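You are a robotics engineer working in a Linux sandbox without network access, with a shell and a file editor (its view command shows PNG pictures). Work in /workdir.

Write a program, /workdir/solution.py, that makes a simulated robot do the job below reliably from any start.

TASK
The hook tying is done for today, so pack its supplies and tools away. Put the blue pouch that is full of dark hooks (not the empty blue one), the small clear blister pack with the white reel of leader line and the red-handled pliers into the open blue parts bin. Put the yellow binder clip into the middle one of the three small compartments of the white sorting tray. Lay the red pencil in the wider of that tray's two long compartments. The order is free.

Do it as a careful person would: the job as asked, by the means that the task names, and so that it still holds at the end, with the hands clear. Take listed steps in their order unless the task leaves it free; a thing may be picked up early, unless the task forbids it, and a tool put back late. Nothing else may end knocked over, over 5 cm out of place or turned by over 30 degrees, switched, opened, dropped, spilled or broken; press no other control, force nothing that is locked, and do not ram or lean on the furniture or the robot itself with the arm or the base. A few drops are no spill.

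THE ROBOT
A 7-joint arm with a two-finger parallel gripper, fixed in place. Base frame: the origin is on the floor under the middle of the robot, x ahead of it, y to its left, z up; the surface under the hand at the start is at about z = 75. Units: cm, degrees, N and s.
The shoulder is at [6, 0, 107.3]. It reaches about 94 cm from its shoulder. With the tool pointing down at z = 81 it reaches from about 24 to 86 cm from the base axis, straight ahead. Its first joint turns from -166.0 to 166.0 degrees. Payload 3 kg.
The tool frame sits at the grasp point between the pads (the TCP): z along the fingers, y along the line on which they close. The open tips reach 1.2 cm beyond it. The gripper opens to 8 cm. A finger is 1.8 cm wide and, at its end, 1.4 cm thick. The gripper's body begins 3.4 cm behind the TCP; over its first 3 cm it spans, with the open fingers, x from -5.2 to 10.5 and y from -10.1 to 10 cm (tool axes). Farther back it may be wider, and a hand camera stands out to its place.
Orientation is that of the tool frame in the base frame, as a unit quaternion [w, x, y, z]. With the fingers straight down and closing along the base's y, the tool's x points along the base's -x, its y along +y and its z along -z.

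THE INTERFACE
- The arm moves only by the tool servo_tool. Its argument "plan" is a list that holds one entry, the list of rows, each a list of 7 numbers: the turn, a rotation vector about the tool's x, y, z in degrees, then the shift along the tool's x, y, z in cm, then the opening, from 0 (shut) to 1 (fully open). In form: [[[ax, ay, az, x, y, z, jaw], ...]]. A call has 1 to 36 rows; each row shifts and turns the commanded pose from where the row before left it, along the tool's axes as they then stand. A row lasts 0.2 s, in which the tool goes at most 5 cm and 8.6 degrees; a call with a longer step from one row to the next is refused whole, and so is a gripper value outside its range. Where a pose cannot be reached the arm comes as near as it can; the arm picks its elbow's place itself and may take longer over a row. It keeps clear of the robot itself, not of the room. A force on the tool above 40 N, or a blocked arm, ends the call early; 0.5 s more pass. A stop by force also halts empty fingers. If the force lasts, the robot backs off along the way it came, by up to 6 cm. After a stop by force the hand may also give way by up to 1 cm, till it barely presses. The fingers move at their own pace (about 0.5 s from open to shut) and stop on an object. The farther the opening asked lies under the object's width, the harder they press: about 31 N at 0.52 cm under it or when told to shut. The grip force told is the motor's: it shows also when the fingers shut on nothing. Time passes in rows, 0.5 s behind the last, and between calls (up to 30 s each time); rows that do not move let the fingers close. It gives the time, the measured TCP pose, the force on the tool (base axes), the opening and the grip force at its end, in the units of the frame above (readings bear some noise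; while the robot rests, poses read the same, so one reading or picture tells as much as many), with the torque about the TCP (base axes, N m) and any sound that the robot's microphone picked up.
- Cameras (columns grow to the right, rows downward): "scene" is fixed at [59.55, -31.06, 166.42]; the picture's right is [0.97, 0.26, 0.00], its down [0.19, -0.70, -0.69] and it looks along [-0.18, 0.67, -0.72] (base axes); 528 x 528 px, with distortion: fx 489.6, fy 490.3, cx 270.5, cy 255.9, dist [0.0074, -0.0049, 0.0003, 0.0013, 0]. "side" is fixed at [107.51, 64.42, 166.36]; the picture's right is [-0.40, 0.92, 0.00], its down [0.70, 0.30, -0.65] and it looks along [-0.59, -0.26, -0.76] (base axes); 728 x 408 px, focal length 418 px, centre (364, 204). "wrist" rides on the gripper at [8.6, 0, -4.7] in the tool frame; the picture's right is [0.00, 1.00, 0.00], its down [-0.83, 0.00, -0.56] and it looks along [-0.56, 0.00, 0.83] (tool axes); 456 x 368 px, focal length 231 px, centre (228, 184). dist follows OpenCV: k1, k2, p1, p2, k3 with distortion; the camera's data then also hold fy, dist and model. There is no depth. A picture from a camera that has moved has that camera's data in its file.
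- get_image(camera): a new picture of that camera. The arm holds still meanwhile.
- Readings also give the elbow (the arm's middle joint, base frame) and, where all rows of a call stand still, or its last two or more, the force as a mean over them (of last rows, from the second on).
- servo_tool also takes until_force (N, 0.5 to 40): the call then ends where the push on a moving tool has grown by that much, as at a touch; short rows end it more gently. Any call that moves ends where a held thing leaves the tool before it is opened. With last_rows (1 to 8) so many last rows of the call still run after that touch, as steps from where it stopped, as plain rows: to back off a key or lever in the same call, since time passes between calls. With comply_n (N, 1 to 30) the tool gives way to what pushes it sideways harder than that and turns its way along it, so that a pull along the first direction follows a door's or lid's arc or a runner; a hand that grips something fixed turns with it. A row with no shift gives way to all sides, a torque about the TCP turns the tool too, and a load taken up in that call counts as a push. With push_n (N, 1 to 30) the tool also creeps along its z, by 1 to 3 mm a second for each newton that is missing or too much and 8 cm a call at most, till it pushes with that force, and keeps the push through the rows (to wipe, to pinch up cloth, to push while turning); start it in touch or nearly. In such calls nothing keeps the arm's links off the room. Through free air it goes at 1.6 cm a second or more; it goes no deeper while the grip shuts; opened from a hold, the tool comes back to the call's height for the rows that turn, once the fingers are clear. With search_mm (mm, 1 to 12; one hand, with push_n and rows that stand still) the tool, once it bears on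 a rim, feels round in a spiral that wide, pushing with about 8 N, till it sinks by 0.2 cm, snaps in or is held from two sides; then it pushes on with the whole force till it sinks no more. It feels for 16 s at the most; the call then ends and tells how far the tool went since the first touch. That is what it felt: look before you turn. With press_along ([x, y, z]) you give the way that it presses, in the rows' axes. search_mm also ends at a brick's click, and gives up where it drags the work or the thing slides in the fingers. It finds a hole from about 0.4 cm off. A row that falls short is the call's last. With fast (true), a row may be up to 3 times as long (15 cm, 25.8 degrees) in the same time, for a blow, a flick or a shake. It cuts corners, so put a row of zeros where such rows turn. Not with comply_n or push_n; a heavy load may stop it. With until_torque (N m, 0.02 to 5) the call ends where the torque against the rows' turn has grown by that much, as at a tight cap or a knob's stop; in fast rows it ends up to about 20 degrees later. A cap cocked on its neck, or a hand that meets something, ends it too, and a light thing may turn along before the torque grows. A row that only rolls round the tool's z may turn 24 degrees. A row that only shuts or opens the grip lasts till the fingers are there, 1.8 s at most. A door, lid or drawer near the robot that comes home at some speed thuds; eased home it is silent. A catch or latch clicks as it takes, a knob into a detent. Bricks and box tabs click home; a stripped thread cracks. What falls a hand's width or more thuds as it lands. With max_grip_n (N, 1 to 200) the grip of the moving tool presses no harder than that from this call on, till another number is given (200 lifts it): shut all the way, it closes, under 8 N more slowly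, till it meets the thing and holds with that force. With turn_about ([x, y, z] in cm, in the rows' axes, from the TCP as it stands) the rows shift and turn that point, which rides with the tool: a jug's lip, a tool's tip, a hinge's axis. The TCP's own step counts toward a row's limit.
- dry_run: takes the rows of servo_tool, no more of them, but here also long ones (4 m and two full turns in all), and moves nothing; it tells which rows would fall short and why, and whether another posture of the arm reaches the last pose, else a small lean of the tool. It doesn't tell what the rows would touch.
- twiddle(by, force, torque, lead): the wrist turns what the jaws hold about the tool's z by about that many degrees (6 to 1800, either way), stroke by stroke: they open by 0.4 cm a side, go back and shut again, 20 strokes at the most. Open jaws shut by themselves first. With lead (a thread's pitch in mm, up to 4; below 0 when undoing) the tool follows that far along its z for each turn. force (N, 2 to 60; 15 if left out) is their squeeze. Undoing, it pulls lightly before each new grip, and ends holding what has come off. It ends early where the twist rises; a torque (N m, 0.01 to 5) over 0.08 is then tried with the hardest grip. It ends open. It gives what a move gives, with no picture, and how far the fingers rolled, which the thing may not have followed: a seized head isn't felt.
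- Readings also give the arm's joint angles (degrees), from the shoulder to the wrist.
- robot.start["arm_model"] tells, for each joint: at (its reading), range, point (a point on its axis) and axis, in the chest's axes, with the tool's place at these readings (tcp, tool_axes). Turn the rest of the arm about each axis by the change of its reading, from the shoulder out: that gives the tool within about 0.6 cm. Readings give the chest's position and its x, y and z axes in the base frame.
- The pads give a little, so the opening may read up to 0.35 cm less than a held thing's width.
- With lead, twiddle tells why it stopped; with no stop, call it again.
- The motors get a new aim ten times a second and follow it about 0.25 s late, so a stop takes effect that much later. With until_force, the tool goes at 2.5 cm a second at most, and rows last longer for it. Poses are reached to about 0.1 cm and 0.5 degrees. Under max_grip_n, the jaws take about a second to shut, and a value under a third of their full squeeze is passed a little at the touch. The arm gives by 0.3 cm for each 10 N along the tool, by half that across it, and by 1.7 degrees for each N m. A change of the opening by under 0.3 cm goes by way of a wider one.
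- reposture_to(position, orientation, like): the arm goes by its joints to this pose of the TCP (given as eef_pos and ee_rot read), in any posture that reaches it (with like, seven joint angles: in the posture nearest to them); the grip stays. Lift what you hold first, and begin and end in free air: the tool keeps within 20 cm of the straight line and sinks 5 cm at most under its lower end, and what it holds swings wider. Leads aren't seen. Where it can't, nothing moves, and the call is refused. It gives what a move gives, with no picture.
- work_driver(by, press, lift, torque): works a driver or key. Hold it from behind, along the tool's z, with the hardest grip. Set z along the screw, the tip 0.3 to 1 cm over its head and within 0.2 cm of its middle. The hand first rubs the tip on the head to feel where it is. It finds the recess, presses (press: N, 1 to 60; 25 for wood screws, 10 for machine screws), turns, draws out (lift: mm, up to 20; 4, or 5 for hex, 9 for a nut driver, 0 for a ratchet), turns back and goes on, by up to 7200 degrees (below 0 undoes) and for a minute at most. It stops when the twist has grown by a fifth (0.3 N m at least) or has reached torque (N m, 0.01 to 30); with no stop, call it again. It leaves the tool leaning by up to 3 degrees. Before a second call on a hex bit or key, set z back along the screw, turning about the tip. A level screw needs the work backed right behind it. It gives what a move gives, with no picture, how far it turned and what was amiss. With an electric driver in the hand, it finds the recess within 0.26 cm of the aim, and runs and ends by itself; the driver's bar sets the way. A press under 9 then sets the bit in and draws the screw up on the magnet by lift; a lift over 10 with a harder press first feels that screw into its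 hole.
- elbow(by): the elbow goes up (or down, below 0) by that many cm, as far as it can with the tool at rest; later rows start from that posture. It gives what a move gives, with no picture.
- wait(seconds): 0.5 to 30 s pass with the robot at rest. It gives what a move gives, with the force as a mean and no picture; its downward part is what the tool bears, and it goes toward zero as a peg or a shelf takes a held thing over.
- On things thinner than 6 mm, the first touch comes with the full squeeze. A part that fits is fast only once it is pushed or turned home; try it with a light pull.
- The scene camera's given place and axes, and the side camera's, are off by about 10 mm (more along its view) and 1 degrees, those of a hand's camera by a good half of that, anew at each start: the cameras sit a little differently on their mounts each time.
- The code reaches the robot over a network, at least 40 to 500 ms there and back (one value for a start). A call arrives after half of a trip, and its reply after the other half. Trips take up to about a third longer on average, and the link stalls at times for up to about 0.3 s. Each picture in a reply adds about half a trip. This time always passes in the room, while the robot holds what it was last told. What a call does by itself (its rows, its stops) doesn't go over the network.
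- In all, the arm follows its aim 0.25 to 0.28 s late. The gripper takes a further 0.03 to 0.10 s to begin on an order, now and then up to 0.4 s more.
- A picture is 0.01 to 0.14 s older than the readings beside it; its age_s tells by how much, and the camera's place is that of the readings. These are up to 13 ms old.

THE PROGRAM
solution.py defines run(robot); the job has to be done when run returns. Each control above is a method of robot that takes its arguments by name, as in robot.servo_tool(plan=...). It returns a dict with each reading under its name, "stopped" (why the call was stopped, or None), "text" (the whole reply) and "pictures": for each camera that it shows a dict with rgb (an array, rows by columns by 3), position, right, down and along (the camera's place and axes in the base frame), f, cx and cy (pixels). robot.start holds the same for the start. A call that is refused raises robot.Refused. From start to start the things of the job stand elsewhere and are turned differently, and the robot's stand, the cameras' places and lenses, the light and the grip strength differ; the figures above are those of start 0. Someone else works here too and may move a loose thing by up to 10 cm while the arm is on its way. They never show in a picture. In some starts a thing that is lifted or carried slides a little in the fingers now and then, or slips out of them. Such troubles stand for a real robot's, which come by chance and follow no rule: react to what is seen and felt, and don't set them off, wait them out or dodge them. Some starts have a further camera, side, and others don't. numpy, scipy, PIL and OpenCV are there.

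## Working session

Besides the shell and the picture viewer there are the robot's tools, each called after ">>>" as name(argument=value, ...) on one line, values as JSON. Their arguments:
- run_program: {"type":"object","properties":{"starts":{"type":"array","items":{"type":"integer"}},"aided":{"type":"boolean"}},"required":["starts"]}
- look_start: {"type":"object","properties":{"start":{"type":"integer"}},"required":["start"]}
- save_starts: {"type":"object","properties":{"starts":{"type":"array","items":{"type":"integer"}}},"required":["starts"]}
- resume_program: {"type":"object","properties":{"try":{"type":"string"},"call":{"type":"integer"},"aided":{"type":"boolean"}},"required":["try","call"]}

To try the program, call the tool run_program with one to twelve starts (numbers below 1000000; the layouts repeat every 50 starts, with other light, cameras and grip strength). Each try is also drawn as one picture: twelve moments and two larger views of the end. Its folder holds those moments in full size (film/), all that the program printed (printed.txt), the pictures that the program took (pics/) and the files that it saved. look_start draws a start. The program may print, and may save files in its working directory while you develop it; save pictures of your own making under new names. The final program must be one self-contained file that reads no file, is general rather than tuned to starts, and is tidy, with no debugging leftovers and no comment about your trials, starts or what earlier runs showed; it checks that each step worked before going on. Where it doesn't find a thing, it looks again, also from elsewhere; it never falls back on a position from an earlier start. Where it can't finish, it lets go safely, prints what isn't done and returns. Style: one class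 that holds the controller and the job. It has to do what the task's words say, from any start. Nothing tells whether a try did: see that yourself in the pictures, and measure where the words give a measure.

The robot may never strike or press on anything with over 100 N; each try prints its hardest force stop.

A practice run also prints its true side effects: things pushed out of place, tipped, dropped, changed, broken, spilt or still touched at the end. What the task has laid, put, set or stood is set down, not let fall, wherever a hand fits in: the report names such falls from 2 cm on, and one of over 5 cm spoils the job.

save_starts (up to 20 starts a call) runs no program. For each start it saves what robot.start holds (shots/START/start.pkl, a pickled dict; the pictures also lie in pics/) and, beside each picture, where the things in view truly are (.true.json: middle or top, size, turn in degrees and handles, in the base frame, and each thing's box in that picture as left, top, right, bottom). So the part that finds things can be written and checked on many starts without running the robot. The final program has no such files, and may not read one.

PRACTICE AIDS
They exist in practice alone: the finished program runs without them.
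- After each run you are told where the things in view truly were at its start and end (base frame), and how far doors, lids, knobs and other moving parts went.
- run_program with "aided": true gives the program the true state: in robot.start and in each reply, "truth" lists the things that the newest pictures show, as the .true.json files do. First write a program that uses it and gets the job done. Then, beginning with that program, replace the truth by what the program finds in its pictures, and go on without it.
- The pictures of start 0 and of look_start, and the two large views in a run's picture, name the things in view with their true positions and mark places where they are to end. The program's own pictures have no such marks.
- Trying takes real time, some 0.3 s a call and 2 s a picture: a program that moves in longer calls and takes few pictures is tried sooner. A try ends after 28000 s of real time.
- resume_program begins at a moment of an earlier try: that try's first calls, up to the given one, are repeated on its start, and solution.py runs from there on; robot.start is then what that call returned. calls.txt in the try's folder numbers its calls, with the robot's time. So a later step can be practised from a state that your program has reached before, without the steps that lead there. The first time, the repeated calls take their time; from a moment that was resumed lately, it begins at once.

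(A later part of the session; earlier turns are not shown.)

>>> run_program(starts=[61,62,63,64,65,66,68,69], aided=true)

```text
start 61: the program ran to its end; ended at 322 s after 141 calls; force stops 0; side effects: none; picture: runs/032_start61/film.png
truly, at the start (base frame, cm): hook pouch middle [50.5, 60.3, 76.0]; blue bin top [72.1, 19.8, 75.4], turned 122.0 degrees; leader line pack middle [24.7, 50.4, 76.0], turned -62.0 degrees; binder clip middle [35.6, 49.3, 75.4], turned 14.0 degrees; rig tray top [10.1, 64.8, 75.4], turned 106.0 degrees; pliers middle [30.0, 36.3, 75.8], turned -170.0 degrees; pencil middle [58.3, 46.2, 75.4], turned 51.0 degrees; rig tray top [4.4, 63.1, 75.4], turned 106.0 degrees; clip jaw middle [34.6, 49.0, 75.9], turned to -0.0 degrees (shut 0.0, open 24.0); parts bin middle [72.1, 19.8, 81.2], turned 122.0 degrees
truly, at the end (base frame, cm): hook pouch middle [70.9, 21.7, 77.9]; blue bin top [72.1, 19.8, 75.4], turned 122.0 degrees; leader line pack middle [75.6, 19.4, 77.8], turned -147.0 degrees; binder clip middle [10.3, 64.8, 75.8], turned -164.0 degrees; rig tray top [10.1, 64.7, 75.4], turned 106.0 degrees; pliers middle [72.7, 19.1, 76.2], turned 30.0 degrees; pencil middle [4.4, 63.8, 75.8], turned -74.0 degrees; rig tray top [4.4, 63.1, 75.4], turned 106.0 degrees; sorting tray middle [6.4, 63.7, 76.7], turned 106.0 degrees; clip jaw middle [11.3, 65.0, 76.3], turned to -0.0 degrees (shut 0.0, open 24.0)
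truly, parts that move: clip jaw turns from 0 (shut) to 24 (open) degrees: -0 at the start, -0 to -0 on the way, -0 at the end
Trouble: the pencil did not stay in place
Everything is put away.

start 62: the program ran to its end; ended at 311 s after 152 calls; force stops 0; side effects: none; picture: runs/032_start62/film.png
truly, at the start (base frame, cm): hook pouch middle [56.7, -54.0, 76.0]; blue bin top [13.0, -71.3, 75.4], turned 38.0 degrees; leader line pack middle [47.5, -34.6, 76.0], turned -42.0 degrees; binder clip middle [43.4, -26.1, 75.4], turned -11.0 degrees; rig tray top [64.5, -10.0, 75.4], turned 51.0 degrees; pliers middle [28.5, -45.3, 75.8], turned -50.0 degrees; pencil middle [54.8, -70.6, 75.4], turned 131.0 degrees; rig tray top [59.9, -6.3, 75.4], turned 51.0 degrees; clip jaw middle [42.4, -25.9, 75.9], turned to -0.0 degrees (shut 0.0, open 24.0); sorting tray middle [61.5, -7.6, 76.7], turned 51.0 degrees
truly, at the end (base frame, cm): hook pouch middle [16.3, -70.9, 78.9]; blue bin top [13.0, -71.3, 75.4], turned 38.0 degrees; leader line pack middle [13.4, -74.5, 77.8], turned 127.0 degrees; binder clip middle [64.8, -10.0, 75.8], turned 50.0 degrees; rig tray top [64.5, -10.1, 75.4], turned 51.0 degrees; pliers middle [12.5, -72.1, 76.2], turned -53.0 degrees; pencil middle [59.3, -7.1, 75.8], turned 50.0 degrees; rig tray top [59.9, -6.3, 75.4], turned 51.0 degrees; sorting tray middle [61.5, -7.7, 76.7], turned 51.0 degrees; clip jaw middle [64.1, -10.8, 76.3], turned to -0.0 degrees (shut 0.0, open 24.0)
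truly, parts that move: clip jaw turns from 0 (shut) to 24 (open) degrees: -0 at the start, -0 to -0 on the way, -0 at the end
Trouble: stopped in row 19: the held thing left the tool; the commanded pose is now the measured one
Everything is put away.

start 63: the program ran to its end; ended at 366 s after 156 calls; force stops 0; side effects: rig tray was pushed out of place; picture: runs/032_start63/film.png
truly, at the start (base frame, cm): hook pouch middle [57.5, 53.2, 76.0]; blue bin top [75.9, 9.6, 75.4], turned -68.0 degrees; leader line pack middle [29.6, 44.7, 76.0], turned -147.0 degrees; binder clip middle [44.8, 46.1, 75.4], turned 159.0 degrees; rig tray top [11.1, 61.3, 75.4], turned -147.0 degrees; pliers middle [33.0, 27.4, 75.8], turned -30.0 degrees; pencil middle [77.4, 46.4, 75.4], turned 79.0 degrees; rig tray top [14.3, 56.3, 75.4], turned -147.0 degrees; sorting tray middle [13.2, 58.1, 76.7], turned -147.0 degrees; clip jaw middle [45.7, 45.7, 75.9], turned to -0.0 degrees (shut 0.0, open 24.0)
truly, at the end (base frame, cm): hook pouch middle [71.5, 10.8, 78.7]; blue bin top [75.9, 9.6, 75.4], turned -68.0 degrees; leader line pack middle [74.3, 7.5, 77.8], turned -157.0 degrees; rig tray top [5.0, 64.9, 75.4], turned -142.0 degrees; pliers middle [75.7, 8.9, 76.2], turned 22.0 degrees; pencil middle [9.3, 61.1, 75.8], turned -142.0 degrees; rig tray top [8.6, 60.2, 75.4], turned -142.0 degrees; sorting tray middle [7.3, 61.9, 76.7], turned -142.0 degrees; clip jaw middle [6.8, 63.8, 76.3], turned to -0.0 degrees (shut 0.0, open 24.0)
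truly, parts that move: clip jaw turns from 0 (shut) to 24 (open) degrees: -0 at the start, -0 to -0 on the way, -0 at the end
Trouble: the tray did not stay in place
Everything is put away.

start 64: the program ran to its end; ended at 310 s after 142 calls; force stops 0; side effects: none; picture: runs/032_start64/film.png
truly, at the start (base frame, cm): hook pouch middle [54.0, 63.8, 76.0]; blue bin top [70.1, 17.5, 75.4], turned -51.0 degrees; leader line pack middle [35.1, 59.5, 76.0], turned 39.0 degrees; binder clip middle [31.6, 36.8, 75.4], turned 100.0 degrees; rig tray top [7.0, 67.1, 75.4], turned -136.0 degrees; pliers middle [42.4, 27.6, 75.8], turned -48.0 degrees; pencil middle [58.1, 32.6, 75.4], turned -4.0 degrees; rig tray top [11.1, 62.8, 75.4], turned -136.0 degrees
truly, at the end (base frame, cm): hook pouch middle [68.7, 16.2, 79.8]; blue bin top [70.1, 17.5, 75.4], turned -51.0 degrees; leader line pack middle [68.9, 14.9, 77.8], turned 38.0 degrees; binder clip middle [6.7, 67.1, 75.8], turned 134.0 degrees; rig tray top [6.9, 67.0, 75.4], turned -135.0 degrees; pliers middle [70.0, 16.4, 76.2], turned 39.0 degrees; pencil middle [11.7, 63.5, 75.8], turned -135.0 degrees; rig tray top [11.0, 62.8, 75.4], turned -135.0 degrees; sorting tray middle [9.5, 64.3, 76.7], turned -135.0 degrees; clip jaw middle [7.4, 66.3, 76.3], turned to -0.0 degrees (shut 0.0, open 24.0)
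truly, parts that move: clip jaw turns from 0 (shut) to 24 (open) degrees: -0 at the start, -0 to -0 on the way, -0 at the end
Trouble: the pack did not stay in place
Everything is put away.

start 65: the program ran to its end; ended at 309 s after 140 calls; force stops 0; side effects: none; picture: runs/032_start65/film.png
truly, at the start (base frame, cm): hook pouch middle [57.5, 53.2, 76.0]; blue bin top [61.3, 10.5, 75.4], turned -109.0 degrees; leader line pack middle [27.1, 39.8, 76.0], turned 49.0 degrees; binder clip middle [36.9, 23.5, 75.4], turned -157.0 degrees; rig tray top [16.0, 57.5, 75.4], turned 140.0 degrees; pliers middle [43.0, 30.3, 75.8], turned 147.0 degrees; pencil middle [83.2, 25.8, 75.4], turned -12.0 degrees; rig tray top [12.2, 52.9, 75.4], turned 140.0 degrees; sorting tray middle [13.6, 54.6, 76.7], turned 140.0 degrees
truly, at the end (base frame, cm): hook pouch middle [56.5, 12.3, 79.0]; blue bin top [61.3, 10.5, 75.4], turned -109.0 degrees; leader line pack middle [58.7, 11.6, 77.8], turned -20.0 degrees; binder clip middle [15.8, 58.0, 75.8], turned 138.0 degrees; rig tray top [16.2, 57.9, 75.4], turned 140.0 degrees; pliers middle [60.9, 11.6, 76.2], turned 159.0 degrees; pencil middle [11.6, 53.9, 75.8], turned -39.0 degrees; rig tray top [12.4, 53.3, 75.4], turned 140.0 degrees; sorting tray middle [13.8, 54.9, 76.7], turned 140.0 degrees; clip jaw middle [16.5, 57.3, 76.3], turned to -0.0 degrees (shut 0.0, open 24.0)
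truly, parts that move: clip jaw turns from 0 (shut) to 24 (open) degrees: -0 at the start, -0 to -0 on the way, -0 at the end
Trouble: the pliers did not stay in place
Everything is put away.

start 66: the program ran to its end; ended at 377 s after 149 calls; force stops 0; side effects: none; picture: runs/032_start66/film.png
truly, at the start (base frame, cm): hook pouch middle [54.0, 49.7, 76.0]; blue bin top [66.6, 9.1, 75.4], turned 135.0 degrees; leader line pack middle [35.9, 42.2, 76.0], turned -152.0 degrees; binder clip middle [32.6, 20.8, 75.4], turned 56.0 degrees; rig tray top [8.8, 51.1, 75.4], turned -97.0 degrees; pliers middle [46.6, 26.4, 75.8], turned 44.0 degrees; pencil middle [68.9, 40.2, 75.4], turned -69.0 degrees; rig tray top [14.7, 50.4, 75.4], turned -97.0 degrees; clip jaw middle [32.0, 19.9, 75.9], turned to -0.0 degrees (shut 0.0, open 24.0); foam board middle [51.1, 50.8, 75.3], turned -54.0 degrees; parts bin middle [66.6, 9.1, 81.2], turned 135.0 degrees
truly, at the end (base frame, cm): hook pouch middle [66.8, 11.3, 79.5]; leader line pack middle [69.8, 10.0, 77.8], turned -135.0 degrees; binder clip middle [8.7, 51.2, 75.8], turned 174.0 degrees; rig tray top [8.8, 51.1, 75.4], turned -97.0 degrees; pliers middle [67.9, 9.0, 76.2], turned 45.0 degrees; pencil middle [14.8, 50.2, 75.8], turned 83.0 degrees; rig tray top [14.7, 50.4, 75.4], turned -97.0 degrees; sorting tray middle [12.6, 50.6, 76.7], turned -97.0 degrees; clip jaw middle [9.7, 51.1, 76.3], turned to -0.0 degrees (shut 0.0, open 24.0); magnifying glass middle [33.2, 68.6, 75.9], turned 35.0 degrees
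truly, parts that move: clip jaw turns from 0 (shut) to 24 (open) degrees: -0 at the start, -0 to -0 on the way, -0 at the end
Trouble: the pliers did not stay in place
Trouble: a finger landed on something beside the pliers
Everything is put away.

start 68: the program ran to its end; ended at 406 s after 190 calls; force stops 0; side effects: pencil was let fall 2 cm into its place; picture: runs/032_start68/film.png
truly, at the start (base frame, cm): hook pouch middle [57.5, 60.3, 76.0]; blue bin top [67.0, 3.7, 75.4], turned 55.0 degrees; leader line pack middle [34.5, 32.7, 76.0], turned 155.0 degrees; binder clip middle [36.9, 64.1, 75.4], turned -13.0 degrees; rig tray top [13.5, 64.1, 75.4], turned 29.0 degrees; pliers middle [38.6, 43.9, 75.8], turned 143.0 degrees; pencil middle [64.3, 47.9, 75.6], turned -165.0 degrees; rig tray top [10.6, 69.2, 75.4], turned 29.0 degrees; clip jaw middle [35.9, 64.3, 75.9], turned to -0.0 degrees (shut 0.0, open 24.0); foam board middle [54.7, 61.4, 75.3], turned -54.0 degrees
truly, at the end (base frame, cm): hook pouch middle [68.3, 2.5, 79.6]; blue bin top [67.0, 3.7, 75.4], turned 55.0 degrees; leader line pack middle [69.1, 2.2, 77.9], turned 146.0 degrees; binder clip middle [13.5, 64.0, 75.8], turned 120.0 degrees; rig tray top [13.5, 64.1, 75.4], turned 29.0 degrees; pliers middle [66.9, 2.8, 76.2], turned -34.0 degrees; pencil middle [11.0, 69.4, 75.8], turned -151.0 degrees; rig tray top [10.6, 69.2, 75.4], turned 29.0 degrees; parts bin middle [67.0, 3.7, 81.2], turned 55.0 degrees
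truly, parts that move: clip jaw turns from 0 (shut) to 24 (open) degrees: -0 at the start, -0 to -0 on the way, -0 at the end
Everything is put away.

start 69: the program ran to its end; ended at 335 s after 137 calls; force stops 0; side effects: none; picture: runs/032_start69/film.png
truly, at the start (base frame, cm): hook pouch middle [57.5, 53.2, 76.0]; blue bin top [77.6, 16.9, 75.4], turned -134.0 degrees; leader line pack middle [35.4, 27.3, 76.0], turned 13.0 degrees; binder clip middle [40.4, 40.4, 75.4], turned -180.0 degrees; rig tray top [13.3, 56.6, 75.4], turned -56.0 degrees; pliers middle [48.8, 25.1, 75.8], turned -137.0 degrees; pencil middle [62.4, 36.8, 75.4], turned -160.0 degrees; rig tray top [18.2, 59.9, 75.4], turned -56.0 degrees; sorting tray middle [16.4, 58.7, 76.7], turned -56.0 degrees
truly, at the end (base frame, cm): hook pouch middle [74.5, 19.1, 79.2]; blue bin top [77.6, 16.9, 75.4], turned -133.0 degrees; leader line pack middle [75.7, 18.5, 77.8], turned -44.0 degrees; binder clip middle [13.2, 56.8, 75.8], turned 123.0 degrees; rig tray top [13.4, 56.7, 75.4], turned -56.0 degrees; pliers middle [76.5, 16.7, 76.2], turned -43.0 degrees; pencil middle [18.4, 59.5, 75.8], turned 124.0 degrees; rig tray top [18.3, 60.0, 75.4], turned -56.0 degrees; clip jaw middle [13.8, 55.9, 76.3], turned to -0.0 degrees (shut 0.0, open 24.0); sorting tray middle [16.5, 58.8, 76.7], turned -56.0 degrees
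truly, parts that move: clip jaw turns from 0 (shut) to 24 (open) degrees: -0 at the start, -0 to -0 on the way, -0 at the end
Trouble: the pliers did not stay in place
Everything is put away.
```

```bash
cd /workdir && ls && cat dev/tr.sh && W=200 dev/tr.sh 032_start63
```

```text
__pycache__
dev
pics
runs
shots
solution.py
start0
#!/bin/bash
# tr.sh run from to
sed 's/ T\[[^]]*\]//; s/((V.*38),(V[^=]*=/ =/; s/{.x.: \(.*\), .heading.: \(.*\), .twist.: \(.*\), .pitch.: \(.*\), .roll.: \(.*\), .opening[^}]*}/<\1 h\2 t\3 p\4 r\5>/; s/stopped in row [0-9]*: the force.*/TOUCH/; s/  */ /g' /workdir/runs/$1/trace.txt | cut -c1-${W:-160} | sed -n "${2:-1},${3:-\$}p"
> survey()
 > sweep()
 #1 t6 p[10.78, 59.94, 114.6] g7.98 F[-0.7, 0.2, 0.0] q[77, 16, 19, 86, -29, 93, -55] 
 #3 t9 p[38.46, 50.73, 114.58] g7.98 F[-0.9, -0.2, -0.5] q[62, 15, 3, 87, -25, 91, -58] 
 #5 t12 p[58.41, 29.41, 114.52] g7.98 F[0.3, 0.4, -0.3] q[44, 15, -8, 88, -22, 90, -60] 
 #7 t15 p[66.14, 1.52, 114.51] g7.98 F[-0.2, -0.1, -0.8] q[29, 16, -23, 87, -18, 89, -62] 
 sweep = ((V0,[11.17 59.78 75. ],38),(V1,[38.63 50.35 75. ],38),(V2,[58.45 29.14 75. ],38),(V3,[65.99 1.11 75. ],38),(V4,[52.28 34.95 75. ],62),(V5,[52.28 34.95 75. ],62))
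 > find(tray)
 #11 t23 p[14.83, 62.23, 95.27] g7.98 F[1.0, -0.4, 0.9] q[74, 45, 9, 66, 0, 101, 11] 
 match(tray,V6,[13.57 57.98 75. 35. ],14) = (1.00,[ 12.77 58.3 75.26 212.93])
 find = True
 #13 t31 p[13.66, 61.18, 94.82] g7.98 F[-0.4, 0.1, 0.0] q[46, 19, 37, 120, -24, 34, -153] 
 elbow #14 t32 p[13.69, 61.2, 94.8] g7.98 F[0.4, -0.4, -0.2] q[64, 16, 18, 120, -13, 32, -160] ['out of reach, approached as far as the arm can: row 1']
 #16 t39 p[11.93, 55.33, 94.83] g7.98 F[0.5, 0.2, 0.2] q[84, 16, -1, 114, 3, 61, 8] 
 > find(pouch)
 #18 t63 p[56.76, 55.78, 95.41] g7.98 F[-0.2, 0.5, -0.1] q[61, 51, -9, 60, -26, 77, -71] 
 match(pouch,V9,[59.88 52.55 75. 0. ],14) = (0.90,[58.16 52.27 75. 6.41])
 find = True
 #20 t68 p[50.92, 66.29, 108.56] g7.98 F[0.0, 0.5, -0.2] q[45, 35, 15, 75, -18, 47, -159] 
 #22 t72 p[72.15, 45.01, 108.65] g7.98 F[-0.3, -0.3, 0.8] q[24, 34, 13, 76, -9, 45, -176] 
 #24 t76 p[70.54, 38.24, 106.78] g7.98 F[-0.7, 0.1, -0.3] q[26, 41, 3, 57, 6, 81, -96] 
 #26 t80 p[50.41, 44.65, 105.02] g7.98 F[-0.2, 0.5, 0.2] q[51, 15, -6, 101, 1, 63, -1] 
 #28 t84 p[44.03, 64.6, 106.74] g7.98 F[0.5, -0.2, 0.1] q[69, 42, -14, 57, 1, 81, 93] 
 find_tall_things((V9,V0,V1,V2,V3,V10,V11,V12,V13,V14),[58.16 52.27 75. 6.41]) = (([62.41 64.02 75. 45. ],(-3.33,3.33,-3.33,3.33,12.60)))
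 > find(bin)
 #30 t90 p[77.32, 8.29, 102.4] g7.98 F[-0.6, 0.5, -0.1] q[9, 47, -19, 56, 43, 96, 55] 
 fit_bin((V15),[ 76.45 9.94 75. 112. ]) = (1.00,[ 76.01 9.68 75.1 292.07])
 match(bin,V15,[ 75.25 12.34 75. 112. ],14) = (1.00,[ 76.01 9.68 75.1 292.07])
 find = True
 #32 t94 p[66.37, 9.01, 105.28] g7.98 F[0.6, -0.1, -0.6] q[28, 17, -23, 97, 7, 74, -1] 
 fit_bin((V15,V16),[ 76.01 9.68 75.1 292.07]) = (1.00,[ 75.97 9.68 75.15 292.14])
survey = True
> find(pliers)
 #34 t98 p[37.43, 30.05, 92.43] g7.98 F[0.4, -0.4, -0.6] q[45, 12, -5, 124, 9, 77, 9] 
 match(pliers,V17,[ 33.38 28.1 75. 329. ],14) = (0.90,[ 33.46 28.06 75. 329.68])
find = True
> choose_grip(pliers)
 choose_place(pliers,<-1.5 h0 t0 p10 r0>) = ([74.24 8.97 84.89],R)
choose_grip = <-1.5 h0 t0 p10 r0>
> pick(pliers,<-1.5 h0 t0 p10 r0>)
 #36 t104 p[32.31, 28.8, 85.25] g7.98 F[-0.1, -0.6, 0.4] q[49, 1, -2, 155, 22, 26, 56] 
 #38 t107 p[32.3, 28.79, 79.9] g7.98 F[0.2, 0.4, -0.1] q[53, 12, -3, 153, 34, 19, 47] 
 #40 t109 p[32.35, 28.86, 77.49] g7.98 F[0.3, 0.2, 0.7] q[50, 17, 0, 151, 39, 16, 42] 
 #41 t111 p[32.36, 28.82, 76.62] g7.98 F[0.1, -0.4, 0.4] q[50, 18, 0, 151, 40, 14, 41] 
 #42 t113 p[32.33, 28.8, 76.62] g5.16 F[-0.5, -0.4, 0.6] q[50, 18, 0, 151, 40, 15, 41] 
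 #43 t115 p[32.3, 28.84, 78.61] g5.16 F[-0.1, -0.1, -2.1] q[51, 14, -2, 152, 36, 17, 45] 
> deliver(pliers,<-1.5 h0 t0 p10 r0>)
 choose_place(pliers,<-1.5 h0 t0 p10 r0>) = ([74.24 8.97 84.89],R)
 #44 t120 p[74.15, 9.16, 93.59] g5.16 F[0.2, 0.3, -1.5] q[20, 39, -16, 81, 8, 70, -18] 
 #46 t125 p[74.19, 9.17, 84.95] g5.16 F[-0.2, 0.0, -2.4] q[19, 46, -14, 82, 9, 62, -18] 
 #47 t126 p[74.19, 9.17, 84.96] g6.39 F[1.1, 1.0, -0.2] q[19, 46, -14, 82, 9, 62, -18] 
 #48 t128 p[74.23, 9.09, 93.58] g6.39 F[-0.2, 0.1, -0.6] q[19, 39, -15, 80, 7, 70, -18] 
> lies_in_place(pliers)
 #49 t132 p[76.5, 14.34, 100.46] g7.97 F[0.4, 0.1, 0.0] q[28, 48, -15, 58, -19, 89, -62] 
 fit_bin((V21),[ 75.97 9.68 75. 112. ]) = (1.00,[ 76.03 9.72 75.21 292.25])
 match(bin,V21,[ 75.97 9.68 75.15 292.14],12) = (1.00,[ 76.03 9.72 75.21 292.25])
 shows_inside(pliers,V21) = True
lies_in_place = True
> find(pack)
 #51 t137 p[30.07, 49.46, 92.52] g7.97 F[0.5, 0.8, -0.3] q[64, 30, 3, 96, -9, 87, -11] 
 match(pack,V22,[29.67 44.78 75. 35. ],14) = (0.93,[29.59 44.79 75. 33.43])
find = True
> choose_grip(pack)
 choose_place(pack,<0 h90 t0 p0 r0>) = ([74.21 7.57 80.99],R)
choose_grip = <0 h90 t0 p0 r0>
> pick(pack,<0 h90 t0 p0 r0>)
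 #53 t141 p[29.57, 45.02, 85.47] g7.97 F[0.5, 0.4, 1.2] q[51, 15, 10, 135, -5, 29, -57] 
 #55 t144 p[29.41, 44.92, 79.92] g7.97 F[0.5, 0.4, -0.7] q[54, 23, 6, 135, -6, 22, -56] 
 #57 t146 p[29.53, 44.98, 77.4] g7.97 F[0.0, 0.7, 0.3] q[55, 27, 6, 133, -7, 19, -55] 
 #58 t148 p[29.48, 44.92, 76.61] g7.97 F[0.2, -0.1, -0.1] q[55, 28, 5, 133, -8, 18, -55] 
 #59 t150 p[29.52, 45.02, 76.37] g7.97 F[-0.7, 0.5, 0.8] q[55, 28, 5, 133, -8, 18, -55] 
 #60 t151 p[29.52, 45.01, 76.39] g5.50 F[0.1, 0.1, 0.0] q[55, 28, 5, 133, -8, 18, -55] 
 #61 t153 p[29.41, 44.94, 78.39] g5.50 F[-0.8, 0.6, -0.8] q[54, 25, 6, 134, -7, 20, -55] 
> deliver(pack,<0 h90 t0 p0 r0>)
 choose_place(pack,<0 h90 t0 p0 r0>) = ([74.21 7.57 80.99],R)
 #62 t159 p[74.13, 7.61, 93.63] g5.50 F[-0.5, 0.2, -0.4] q[10, 31, -4, 93, 2, 54, -107] 
 #64 t166 p[74.22, 7.82, 81.18] g5.50 F[0.8, -0.1, 0.4] q[10, 43, -4, 94, 4, 42, -108] 
 #65 t168 p[74.22, 7.81, 81.17] g6.52 F[-0.5, 0.4, -0.3] q[10, 43, -4, 93, 4, 43, -108] 
 #66 t170 p[74.16, 7.8, 93.62] g6.52 F[0.1, -0.1, 0.5] q[11, 32, -5, 93, 3, 55, -108] 
> lies_in_place(pack)
 #67 t172 p[74.13, 14.07, 100.67] g7.98 F[-0.5, 0.0, -0.4] q[32, 29, -16, 91, -30, 61, -78] 
 fit_bin((V26),[ 76.03 9.72 75. 112. ]) = (1.00,[ 75.95 9.69 75.1 292.08])
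 match(bin,V26,[ 76.03 9.72 75.21 292.25],12) = (1.00,[ 75.95 9.69 75.1 292.08])
 shows_inside(pack,V26) = True
lies_in_place = True
> find(pouch)
 #69 t177 p[55.55, 56.31, 95.47] g7.98 F[1.3, 0.1, -0.3] q[58, 59, -4, 45, -26, 90, -62] 
 match(pouch,V27,[58.16 52.27 75. 6.41],14) = (0.88,[58.11 52.31 75. 5.79])
find = True
> choose_grip(pouch)
 choose_place(pouch,<0 h30 t0 p0 r0>) = ([73.64 8.75 82.88],R)
choose_grip = <0 h30 t0 p0 r0>
> pick(pouch,<0 h30 t0 p0 r0>)
 #71 t183 p[58.01, 52.41, 85.42] g7.98 F[-0.1, -0.3, 0.0] q[49, 48, -5, 77, 5, 54, 7] 
 #73 t185 p[58.05, 52.54, 79.76] g7.98 F[0.7, -0.4, 0.3] q[48, 54, -4, 75, 4, 50, 6] 
 #75 t188 p[58.11, 52.46, 77.3] g7.98 F[-0.2, -0.9, 0.2] q[48, 57, -4, 74, 4, 48, 6] 
 #76 t189 p[58.14, 52.56, 77.09] g7.98 F[-0.1, 0.3, 0.4] q[48, 57, -4, 74, 4, 48, 6] TOUCH
 #77 t191 p[58.12, 52.47, 77.04] g7.98 F[0.0, -0.5, 3.4] q[48, 57, -4, 74, 5, 48, 5] 
 #78 t197 p[58.11, 52.52, 77.1] g2.05 F[-0.1, 0.0, 3.9] q[48, 57, -4, 74, 4, 47, 6] 
 #79 t199 p[58.06, 52.53, 78.79] g1.72 F[0.7, -1.1, 0.1] q[48, 55, -4, 75, 4, 48, 6] 
 #80 t201 p[58.08, 52.48, 84.76] g1.65 F[-0.2, -0.3, -0.9] q[48, 49, -4, 77, 4, 53, 6] 
> deliver(pouch,<0 h30 t0 p0 r0>)
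 choose_place(pouch,<0 h30 t0 p0 r0>) = ([73.64 8.75 82.88],R)
 #82 t206 p[73.55, 9.06, 95.44] g1.16 F[-0.6, -0.1, -0.1] q[6, 29, 1, 93, 0, 56, -103] 
 #84 t214 p[73.57, 8.99, 82.61] g0.73 F[-0.5, -0.2, 0.6] q[6, 41, 1, 95, -1, 43, -103] 
 #85 t215 p[73.57, 8.99, 82.61] g4.70 F[0.5, 0.0, -0.1] q[6, 41, 1, 95, -1, 43, -103] 
 #86 t218 p[73.46, 9.01, 95.24] g4.70 F[0.4, -0.2, -0.8] q[6, 29, 1, 94, 0, 56, -103] 
> lies_in_place(pouch)
 #87 t220 p[74.27, 14.05, 100.08] g7.98 F[-0.7, 0.9, -0.3] q[26, 29, -8, 91, -34, 61, -76] 
 fit_bin((V32),[ 75.95 9.69 75. 112. ]) = (1.00,[ 75.95 9.71 75.09 292.3 ])
 match(bin,V32,[ 75.95 9.69 75.1 292.08],12) = (1.00,[ 75.95 9.71 75.09 292.3 ])
 shows_inside(pouch,V32) = True
lies_in_place = True
> find(clip)
 #89 t225 p[44.03, 50.2, 92.11] g7.98 F[-0.1, 0.1, -0.2] q[56, 36, 5, 87, -29, 80, -39] 
 match(clip,V33,[ 45.88 45.85 75. 165. ],14) = (0.99,[ 45.92 45.77 75. 160.32])
find = True
> choose_grip(clip)
 choose_place(clip,<0 h0 t0 p0 r0>) = ([11.75 60.47 77.12],R)
choose_grip = <0 h0 t0 p0 r0>
> pick(clip,<0 h0 t0 p0 r0>)
 #91 t228 p[45.79, 45.93, 85.01] g4.73 F[0.0, 0.4, -0.3] q[29, 29, 20, 114, -16, 38, -100] 
 #93 t232 p[45.82, 45.94, 79.56] g4.59 F[0.3, 0.7, -0.5] q[32, 36, 16, 112, -17, 33, -99] 
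 #95 t234 p[45.76, 45.77, 77.11] g4.59 F[0.5, 0.2, -1.0] q[32, 39, 15, 112, -18, 31, -98] 
 #96 t236 p[45.85, 45.88, 76.84] g4.56 F[0.7, -0.4, 0.2] q[33, 39, 15, 111, -19, 31, -98] TOUCH
 #97 t237 p[45.82, 45.87, 77.06] g4.62 F[0.3, 0.4, 0.6] q[32, 39, 15, 112, -19, 31, -98] 
 #98 t238 p[45.82, 45.87, 77.05] g2.39 F[-0.8, -0.1, 0.6] q[32, 39, 15, 112, -19, 31, -98] 
 #99 t240 p[45.82, 45.87, 77.05] g3.41 F[0.9, 0.9, -0.3] q[32, 39, 15, 112, -19, 31, -98] 
 #100 t241 p[45.84, 45.92, 77.33] g3.41 F[-0.2, 0.6, -0.4] q[32, 39, 15, 112, -18, 31, -98] 
 #101 t243 p[45.83, 45.89, 76.83] g3.41 F[0.4, -0.3, -0.4] q[32, 39, 15, 111, -19, 31, -98] TOUCH
 #102 t245 p[45.78, 45.83, 76.96] g3.41 F[0.0, -0.6, -0.1] q[32, 39, 15, 112, -19, 31, -98] 
 #103 t246 p[45.78, 45.83, 76.95] g2.38 F[-0.2, -0.2, 0.0] q[32, 39, 15, 112, -19, 31, -98] 
 #104 t248 p[45.83, 45.79, 79.03] g2.38 F[0.5, -0.9, 0.2] q[31, 36, 16, 113, -18, 32, -98] 
> deliver(clip,<0 h0 t0 p0 r0>)
 choose_place(clip,<0 h0 t0 p0 r0>) = ([11.75 60.47 77.12],R)
 #105 t252 p[11.71, 60.67, 84.57] g2.41 F[0.2, -0.5, 0.8] q[68, 30, 16, 113, -13, 37, -29] 
 #107 t256 p[11.59, 60.71, 77.56] g2.41 F[0.6, 0.4, -0.2] q[70, 38, 14, 112, -16, 31, -27] TOUCH
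 #108 t258 p[11.64, 60.65, 77.88] g2.41 F[0.6, 0.6, 0.0] q[69, 38, 14, 112, -16, 31, -27] 
 #109 t259 p[11.65, 60.65, 77.88] g3.01 F[-0.3, -0.1, 0.0] q[69, 38, 14, 112, -16, 31, -27] 
 #110 t261 p[11.6, 60.63, 84.61] g3.01 F[0.1, 0.3, -0.3] q[67, 30, 17, 114, -14, 37, -28] 
> lies_in_place(clip)
 #111 t264 p[8.56, 65.29, 92.61] g7.99 F[0.1, 0.7, -0.5] q[85, 48, 12, 65, -24, 97, -23] 
 match(tray,V37,[ 13.2 58.22 75.16 212.9 ],12) = (0.95,[ 13.16 58.22 75.09 212.96])
 match(clip,V37,[ 13.16 58.22 75.09 212.96],11,75.40) = (0.89,[ 11.77 60.51 75.4 302.67])
 shows_inside(clip,V37) = True
lies_in_place = True
> find(pencil)
 #113 t269 p[74.25, 48.72, 92.37] g7.99 F[-0.2, 0.5, -0.5] q[38, 57, 3, 57, -39, 52, -101] 
 match(pencil,V38,[78.78 47.2 75. 80. ],14) = (0.77,[77.31 46.71 75. 80.38])
find = True
> choose_grip(pencil)
 choose_place(pencil,<-6 h0 t-15 p-10 r0>) = ([19.24 59.7 79.7 ],R)
choose_grip = <-6 h0 t-15 p-10 r0>
> pick(pencil,<-6 h0 t-15 p-10 r0>)
 #115 t275 p[76.16, 40.9, 85.24] g3.23 F[-0.4, -0.2, 0.0] q[24, 62, 8, 56, -2, 54, -36] 
 #117 t278 p[76.02, 40.91, 79.68] g3.23 F[-0.6, -0.5, -0.2] q[24, 67, 8, 53, -2, 50, -36] 
 #119 t280 p[76.1, 40.91, 77.17] g3.23 F[0.2, -1.1, 0.6] q[24, 71, 8, 50, -2, 50, -36] 
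 #120 t283 p[76.05, 40.93, 76.38] g3.23 F[1.2, -0.5, 0.2] q[24, 72, 8, 49, -2, 50, -36] 
 #121 t284 p[76.11, 40.89, 76.36] g3.23 F[-1.0, -0.3, 0.7] q[24, 72, 8, 49, -2, 50, -36] 
 #122 t287 p[76.11, 40.9, 76.38] g0.68 F[-0.1, 0.6, -0.3] q[24, 72, 8, 49, -2, 50, -36] 
 #123 t289 p[76.02, 40.91, 78.44] g0.68 F[-0.3, 0.7, 0.0] q[24, 69, 8, 52, -2, 50, -36] 
 #124 t290 p[76.02, 40.92, 78.43] g0.61 F[-0.8, 0.7, 0.8] q[24, 69, 8, 52, -2, 50, -36] 
> deliver(pencil,<-6 h0 t-15 p-10 r0>)
 choose_place(pencil,<-6 h0 t-15 p-10 r0>) = ([19.24 59.7 79.7 ],R)
 #125 t297 p[19.09, 59.86, 84.39] g0.61 F[1.3, -0.8, 0.1] q[40, 37, 39, 111, -32, 43, -114] 
 elbow #126 t298 p[19.12, 59.88, 84.35] g0.61 F[0.6, -0.4, 0.4] q[56, 31, 21, 112, -16, 39, -124] ['out of reach, approached as far as the arm can: row 1']
! deliver RuntimeError('the tray did not stay in place')
> recover(pencil)
 #128 t300 p[19.13, 59.88, 84.34] g0.61 F[0.2, 0.3, 0.4] q[56, 31, 21, 112, -16, 39, -124] 
 #129 t302 p[19.08, 59.83, 87.44] g0.61 F[0.6, 0.8, -0.5] q[55, 28, 23, 112, -15, 42, -125] 
 #130 t308 p[76.11, 41.02, 81.39] g0.61 F[0.6, 0.6, 0.0] q[33, 66, -7, 54, 15, 52, -43] 
 #131 t313 p[76.13, 40.95, 76.68] g0.48 F[-0.4, -0.1, 0.9] q[32, 72, -6, 50, 15, 50, -43] TOUCH
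 #132 t314 p[76.12, 40.95, 76.67] g1.72 F[0.2, 0.2, -0.7] q[32, 72, -6, 49, 15, 50, -43] 
 #133 t316 p[76.07, 41.02, 82.72] g1.72 F[0.4, -0.1, 0.2] q[32, 64, -6, 55, 14, 52, -42] 
> find(tray)
 #134 t321 p[14.97, 62.48, 95.44] g8.02 F[0.6, 0.8, 0.7] q[78, 44, 0, 67, 7, 101, 13] 
 match(tray,V42,[ 13.16 58.22 75.09 212.96],14) = (1.00,[ 7.33 62. 75.12 218.15])
 #136 t324 p[5.84, 59.21, 98.47] g8.02 F[0.0, 0.1, 0.8] q[88, 20, 0, 101, 6, 71, 21] 
 match(tray,V43,[ 7.33 62. 75.12 218.15],14) = (1.00,[ 7.3 62.01 75.14 218.2 ])
find = True
> find(pencil)
 #138 t329 p[73.11, 48.85, 92.21] g8.02 F[-0.2, -0.3, 0.8] q[46, 58, -9, 56, -28, 55, -98] 
 match(pencil,V44,[77.29 46.74 74.95 79.98],14) = (1.17,[78.69 46.49 75. 65.67])
find = True
> choose_grip(pencil)
 choose_place(pencil,<-6 h0 t0 p-10 r0>) = ([13.22 64.03 79.75],R)
choose_grip = <-6 h0 t0 p-10 r0>
> pick(pencil,<-6 h0 t0 p-10 r0>)
 #140 t335 p[76.13, 41.17, 85.36] g2.60 F[0.4, 0.0, 0.5] q[31, 62, -3, 54, 10, 55, -41] 
 #142 t337 p[75.97, 41.13, 79.63] g2.60 F[-0.4, -0.1, -0.7] q[30, 68, -2, 52, 10, 51, -41] 
 #144 t340 p[75.98, 41.24, 77.33] g2.60 F[-0.7, 0.7, 0.4] q[30, 71, -2, 50, 10, 50, -41] 
 #145 t342 p[76.01, 41.25, 76.4] g2.60 F[0.3, -0.3, -0.1] q[30, 72, -2, 48, 10, 50, -41] 
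 #146 t343 p[76.01, 41.25, 76.4] g0.56 F[0.2, 0.4, -0.1] q[30, 72, -2, 48, 10, 50, -41] 
 #147 t345 p[75.97, 41.25, 78.41] g0.56 F[-0.7, -0.9, -0.8] q[30, 69, -2, 51, 10, 51, -40] 
> deliver(pencil,<-6 h0 t0 p-10 r0>)
 choose_place(pencil,<-6 h0 t0 p-10 r0>) = ([13.22 64.03 79.75],R)
 #148 t352 p[13.15, 64.15, 84.45] g0.56 F[0.1, 0.9, 0.6] q[57, 38, 28, 104, -23, 44, -120] 
 elbow #149 t353 p[13.12, 64.16, 84.45] g0.56 F[-0.3, -0.2, -1.3] q[66, 35, 18, 104, -14, 42, -125] ['out of reach, approached as far as the arm can: row 1']
 #151 t357 p[13.2, 64.18, 79.67] g0.56 F[0.8, 0.6, -0.2] q[67, 41, 17, 103, -17, 38, -124] 
 #152 t358 p[13.19, 64.17, 79.69] g1.75 F[-0.1, -0.2, -0.2] q[67, 41, 17, 103, -17, 38, -124] 
 #153 t360 p[13.23, 64.25, 84.43] g1.75 F[0.2, -0.1, -0.3] q[65, 36, 19, 104, -15, 43, -125] 
> lies_in_place(pencil)
 #154 t362 p[4.6, 58.38, 92.4] g8.01 F[-0.8, 0.4, 0.3] q[92, 15, 4, 124, -56, 40, -67] 
 match(tray,V48,[ 7.3 62.01 75.14 218.2 ],12) = (1.00,[ 7.3 61.96 75.09 218.27])
 match(pencil,V48,[ 7.3 61.96 75.09 218.27],11,75.40) = (0.83,[ 8.81 60.76 75.4 38.43])
 shows_inside(pencil,V48) = True
lies_in_place = True
#156 t366 p[4.79, 50.06, 110.02] g8.01 F[-0.3, 0.0, -0.1] q[85, -9, 5, 125, 1, 64, -117] 
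mount [-0.46 -0.13 0.14 0.38 -0.06 -0.05] cpu 52
```

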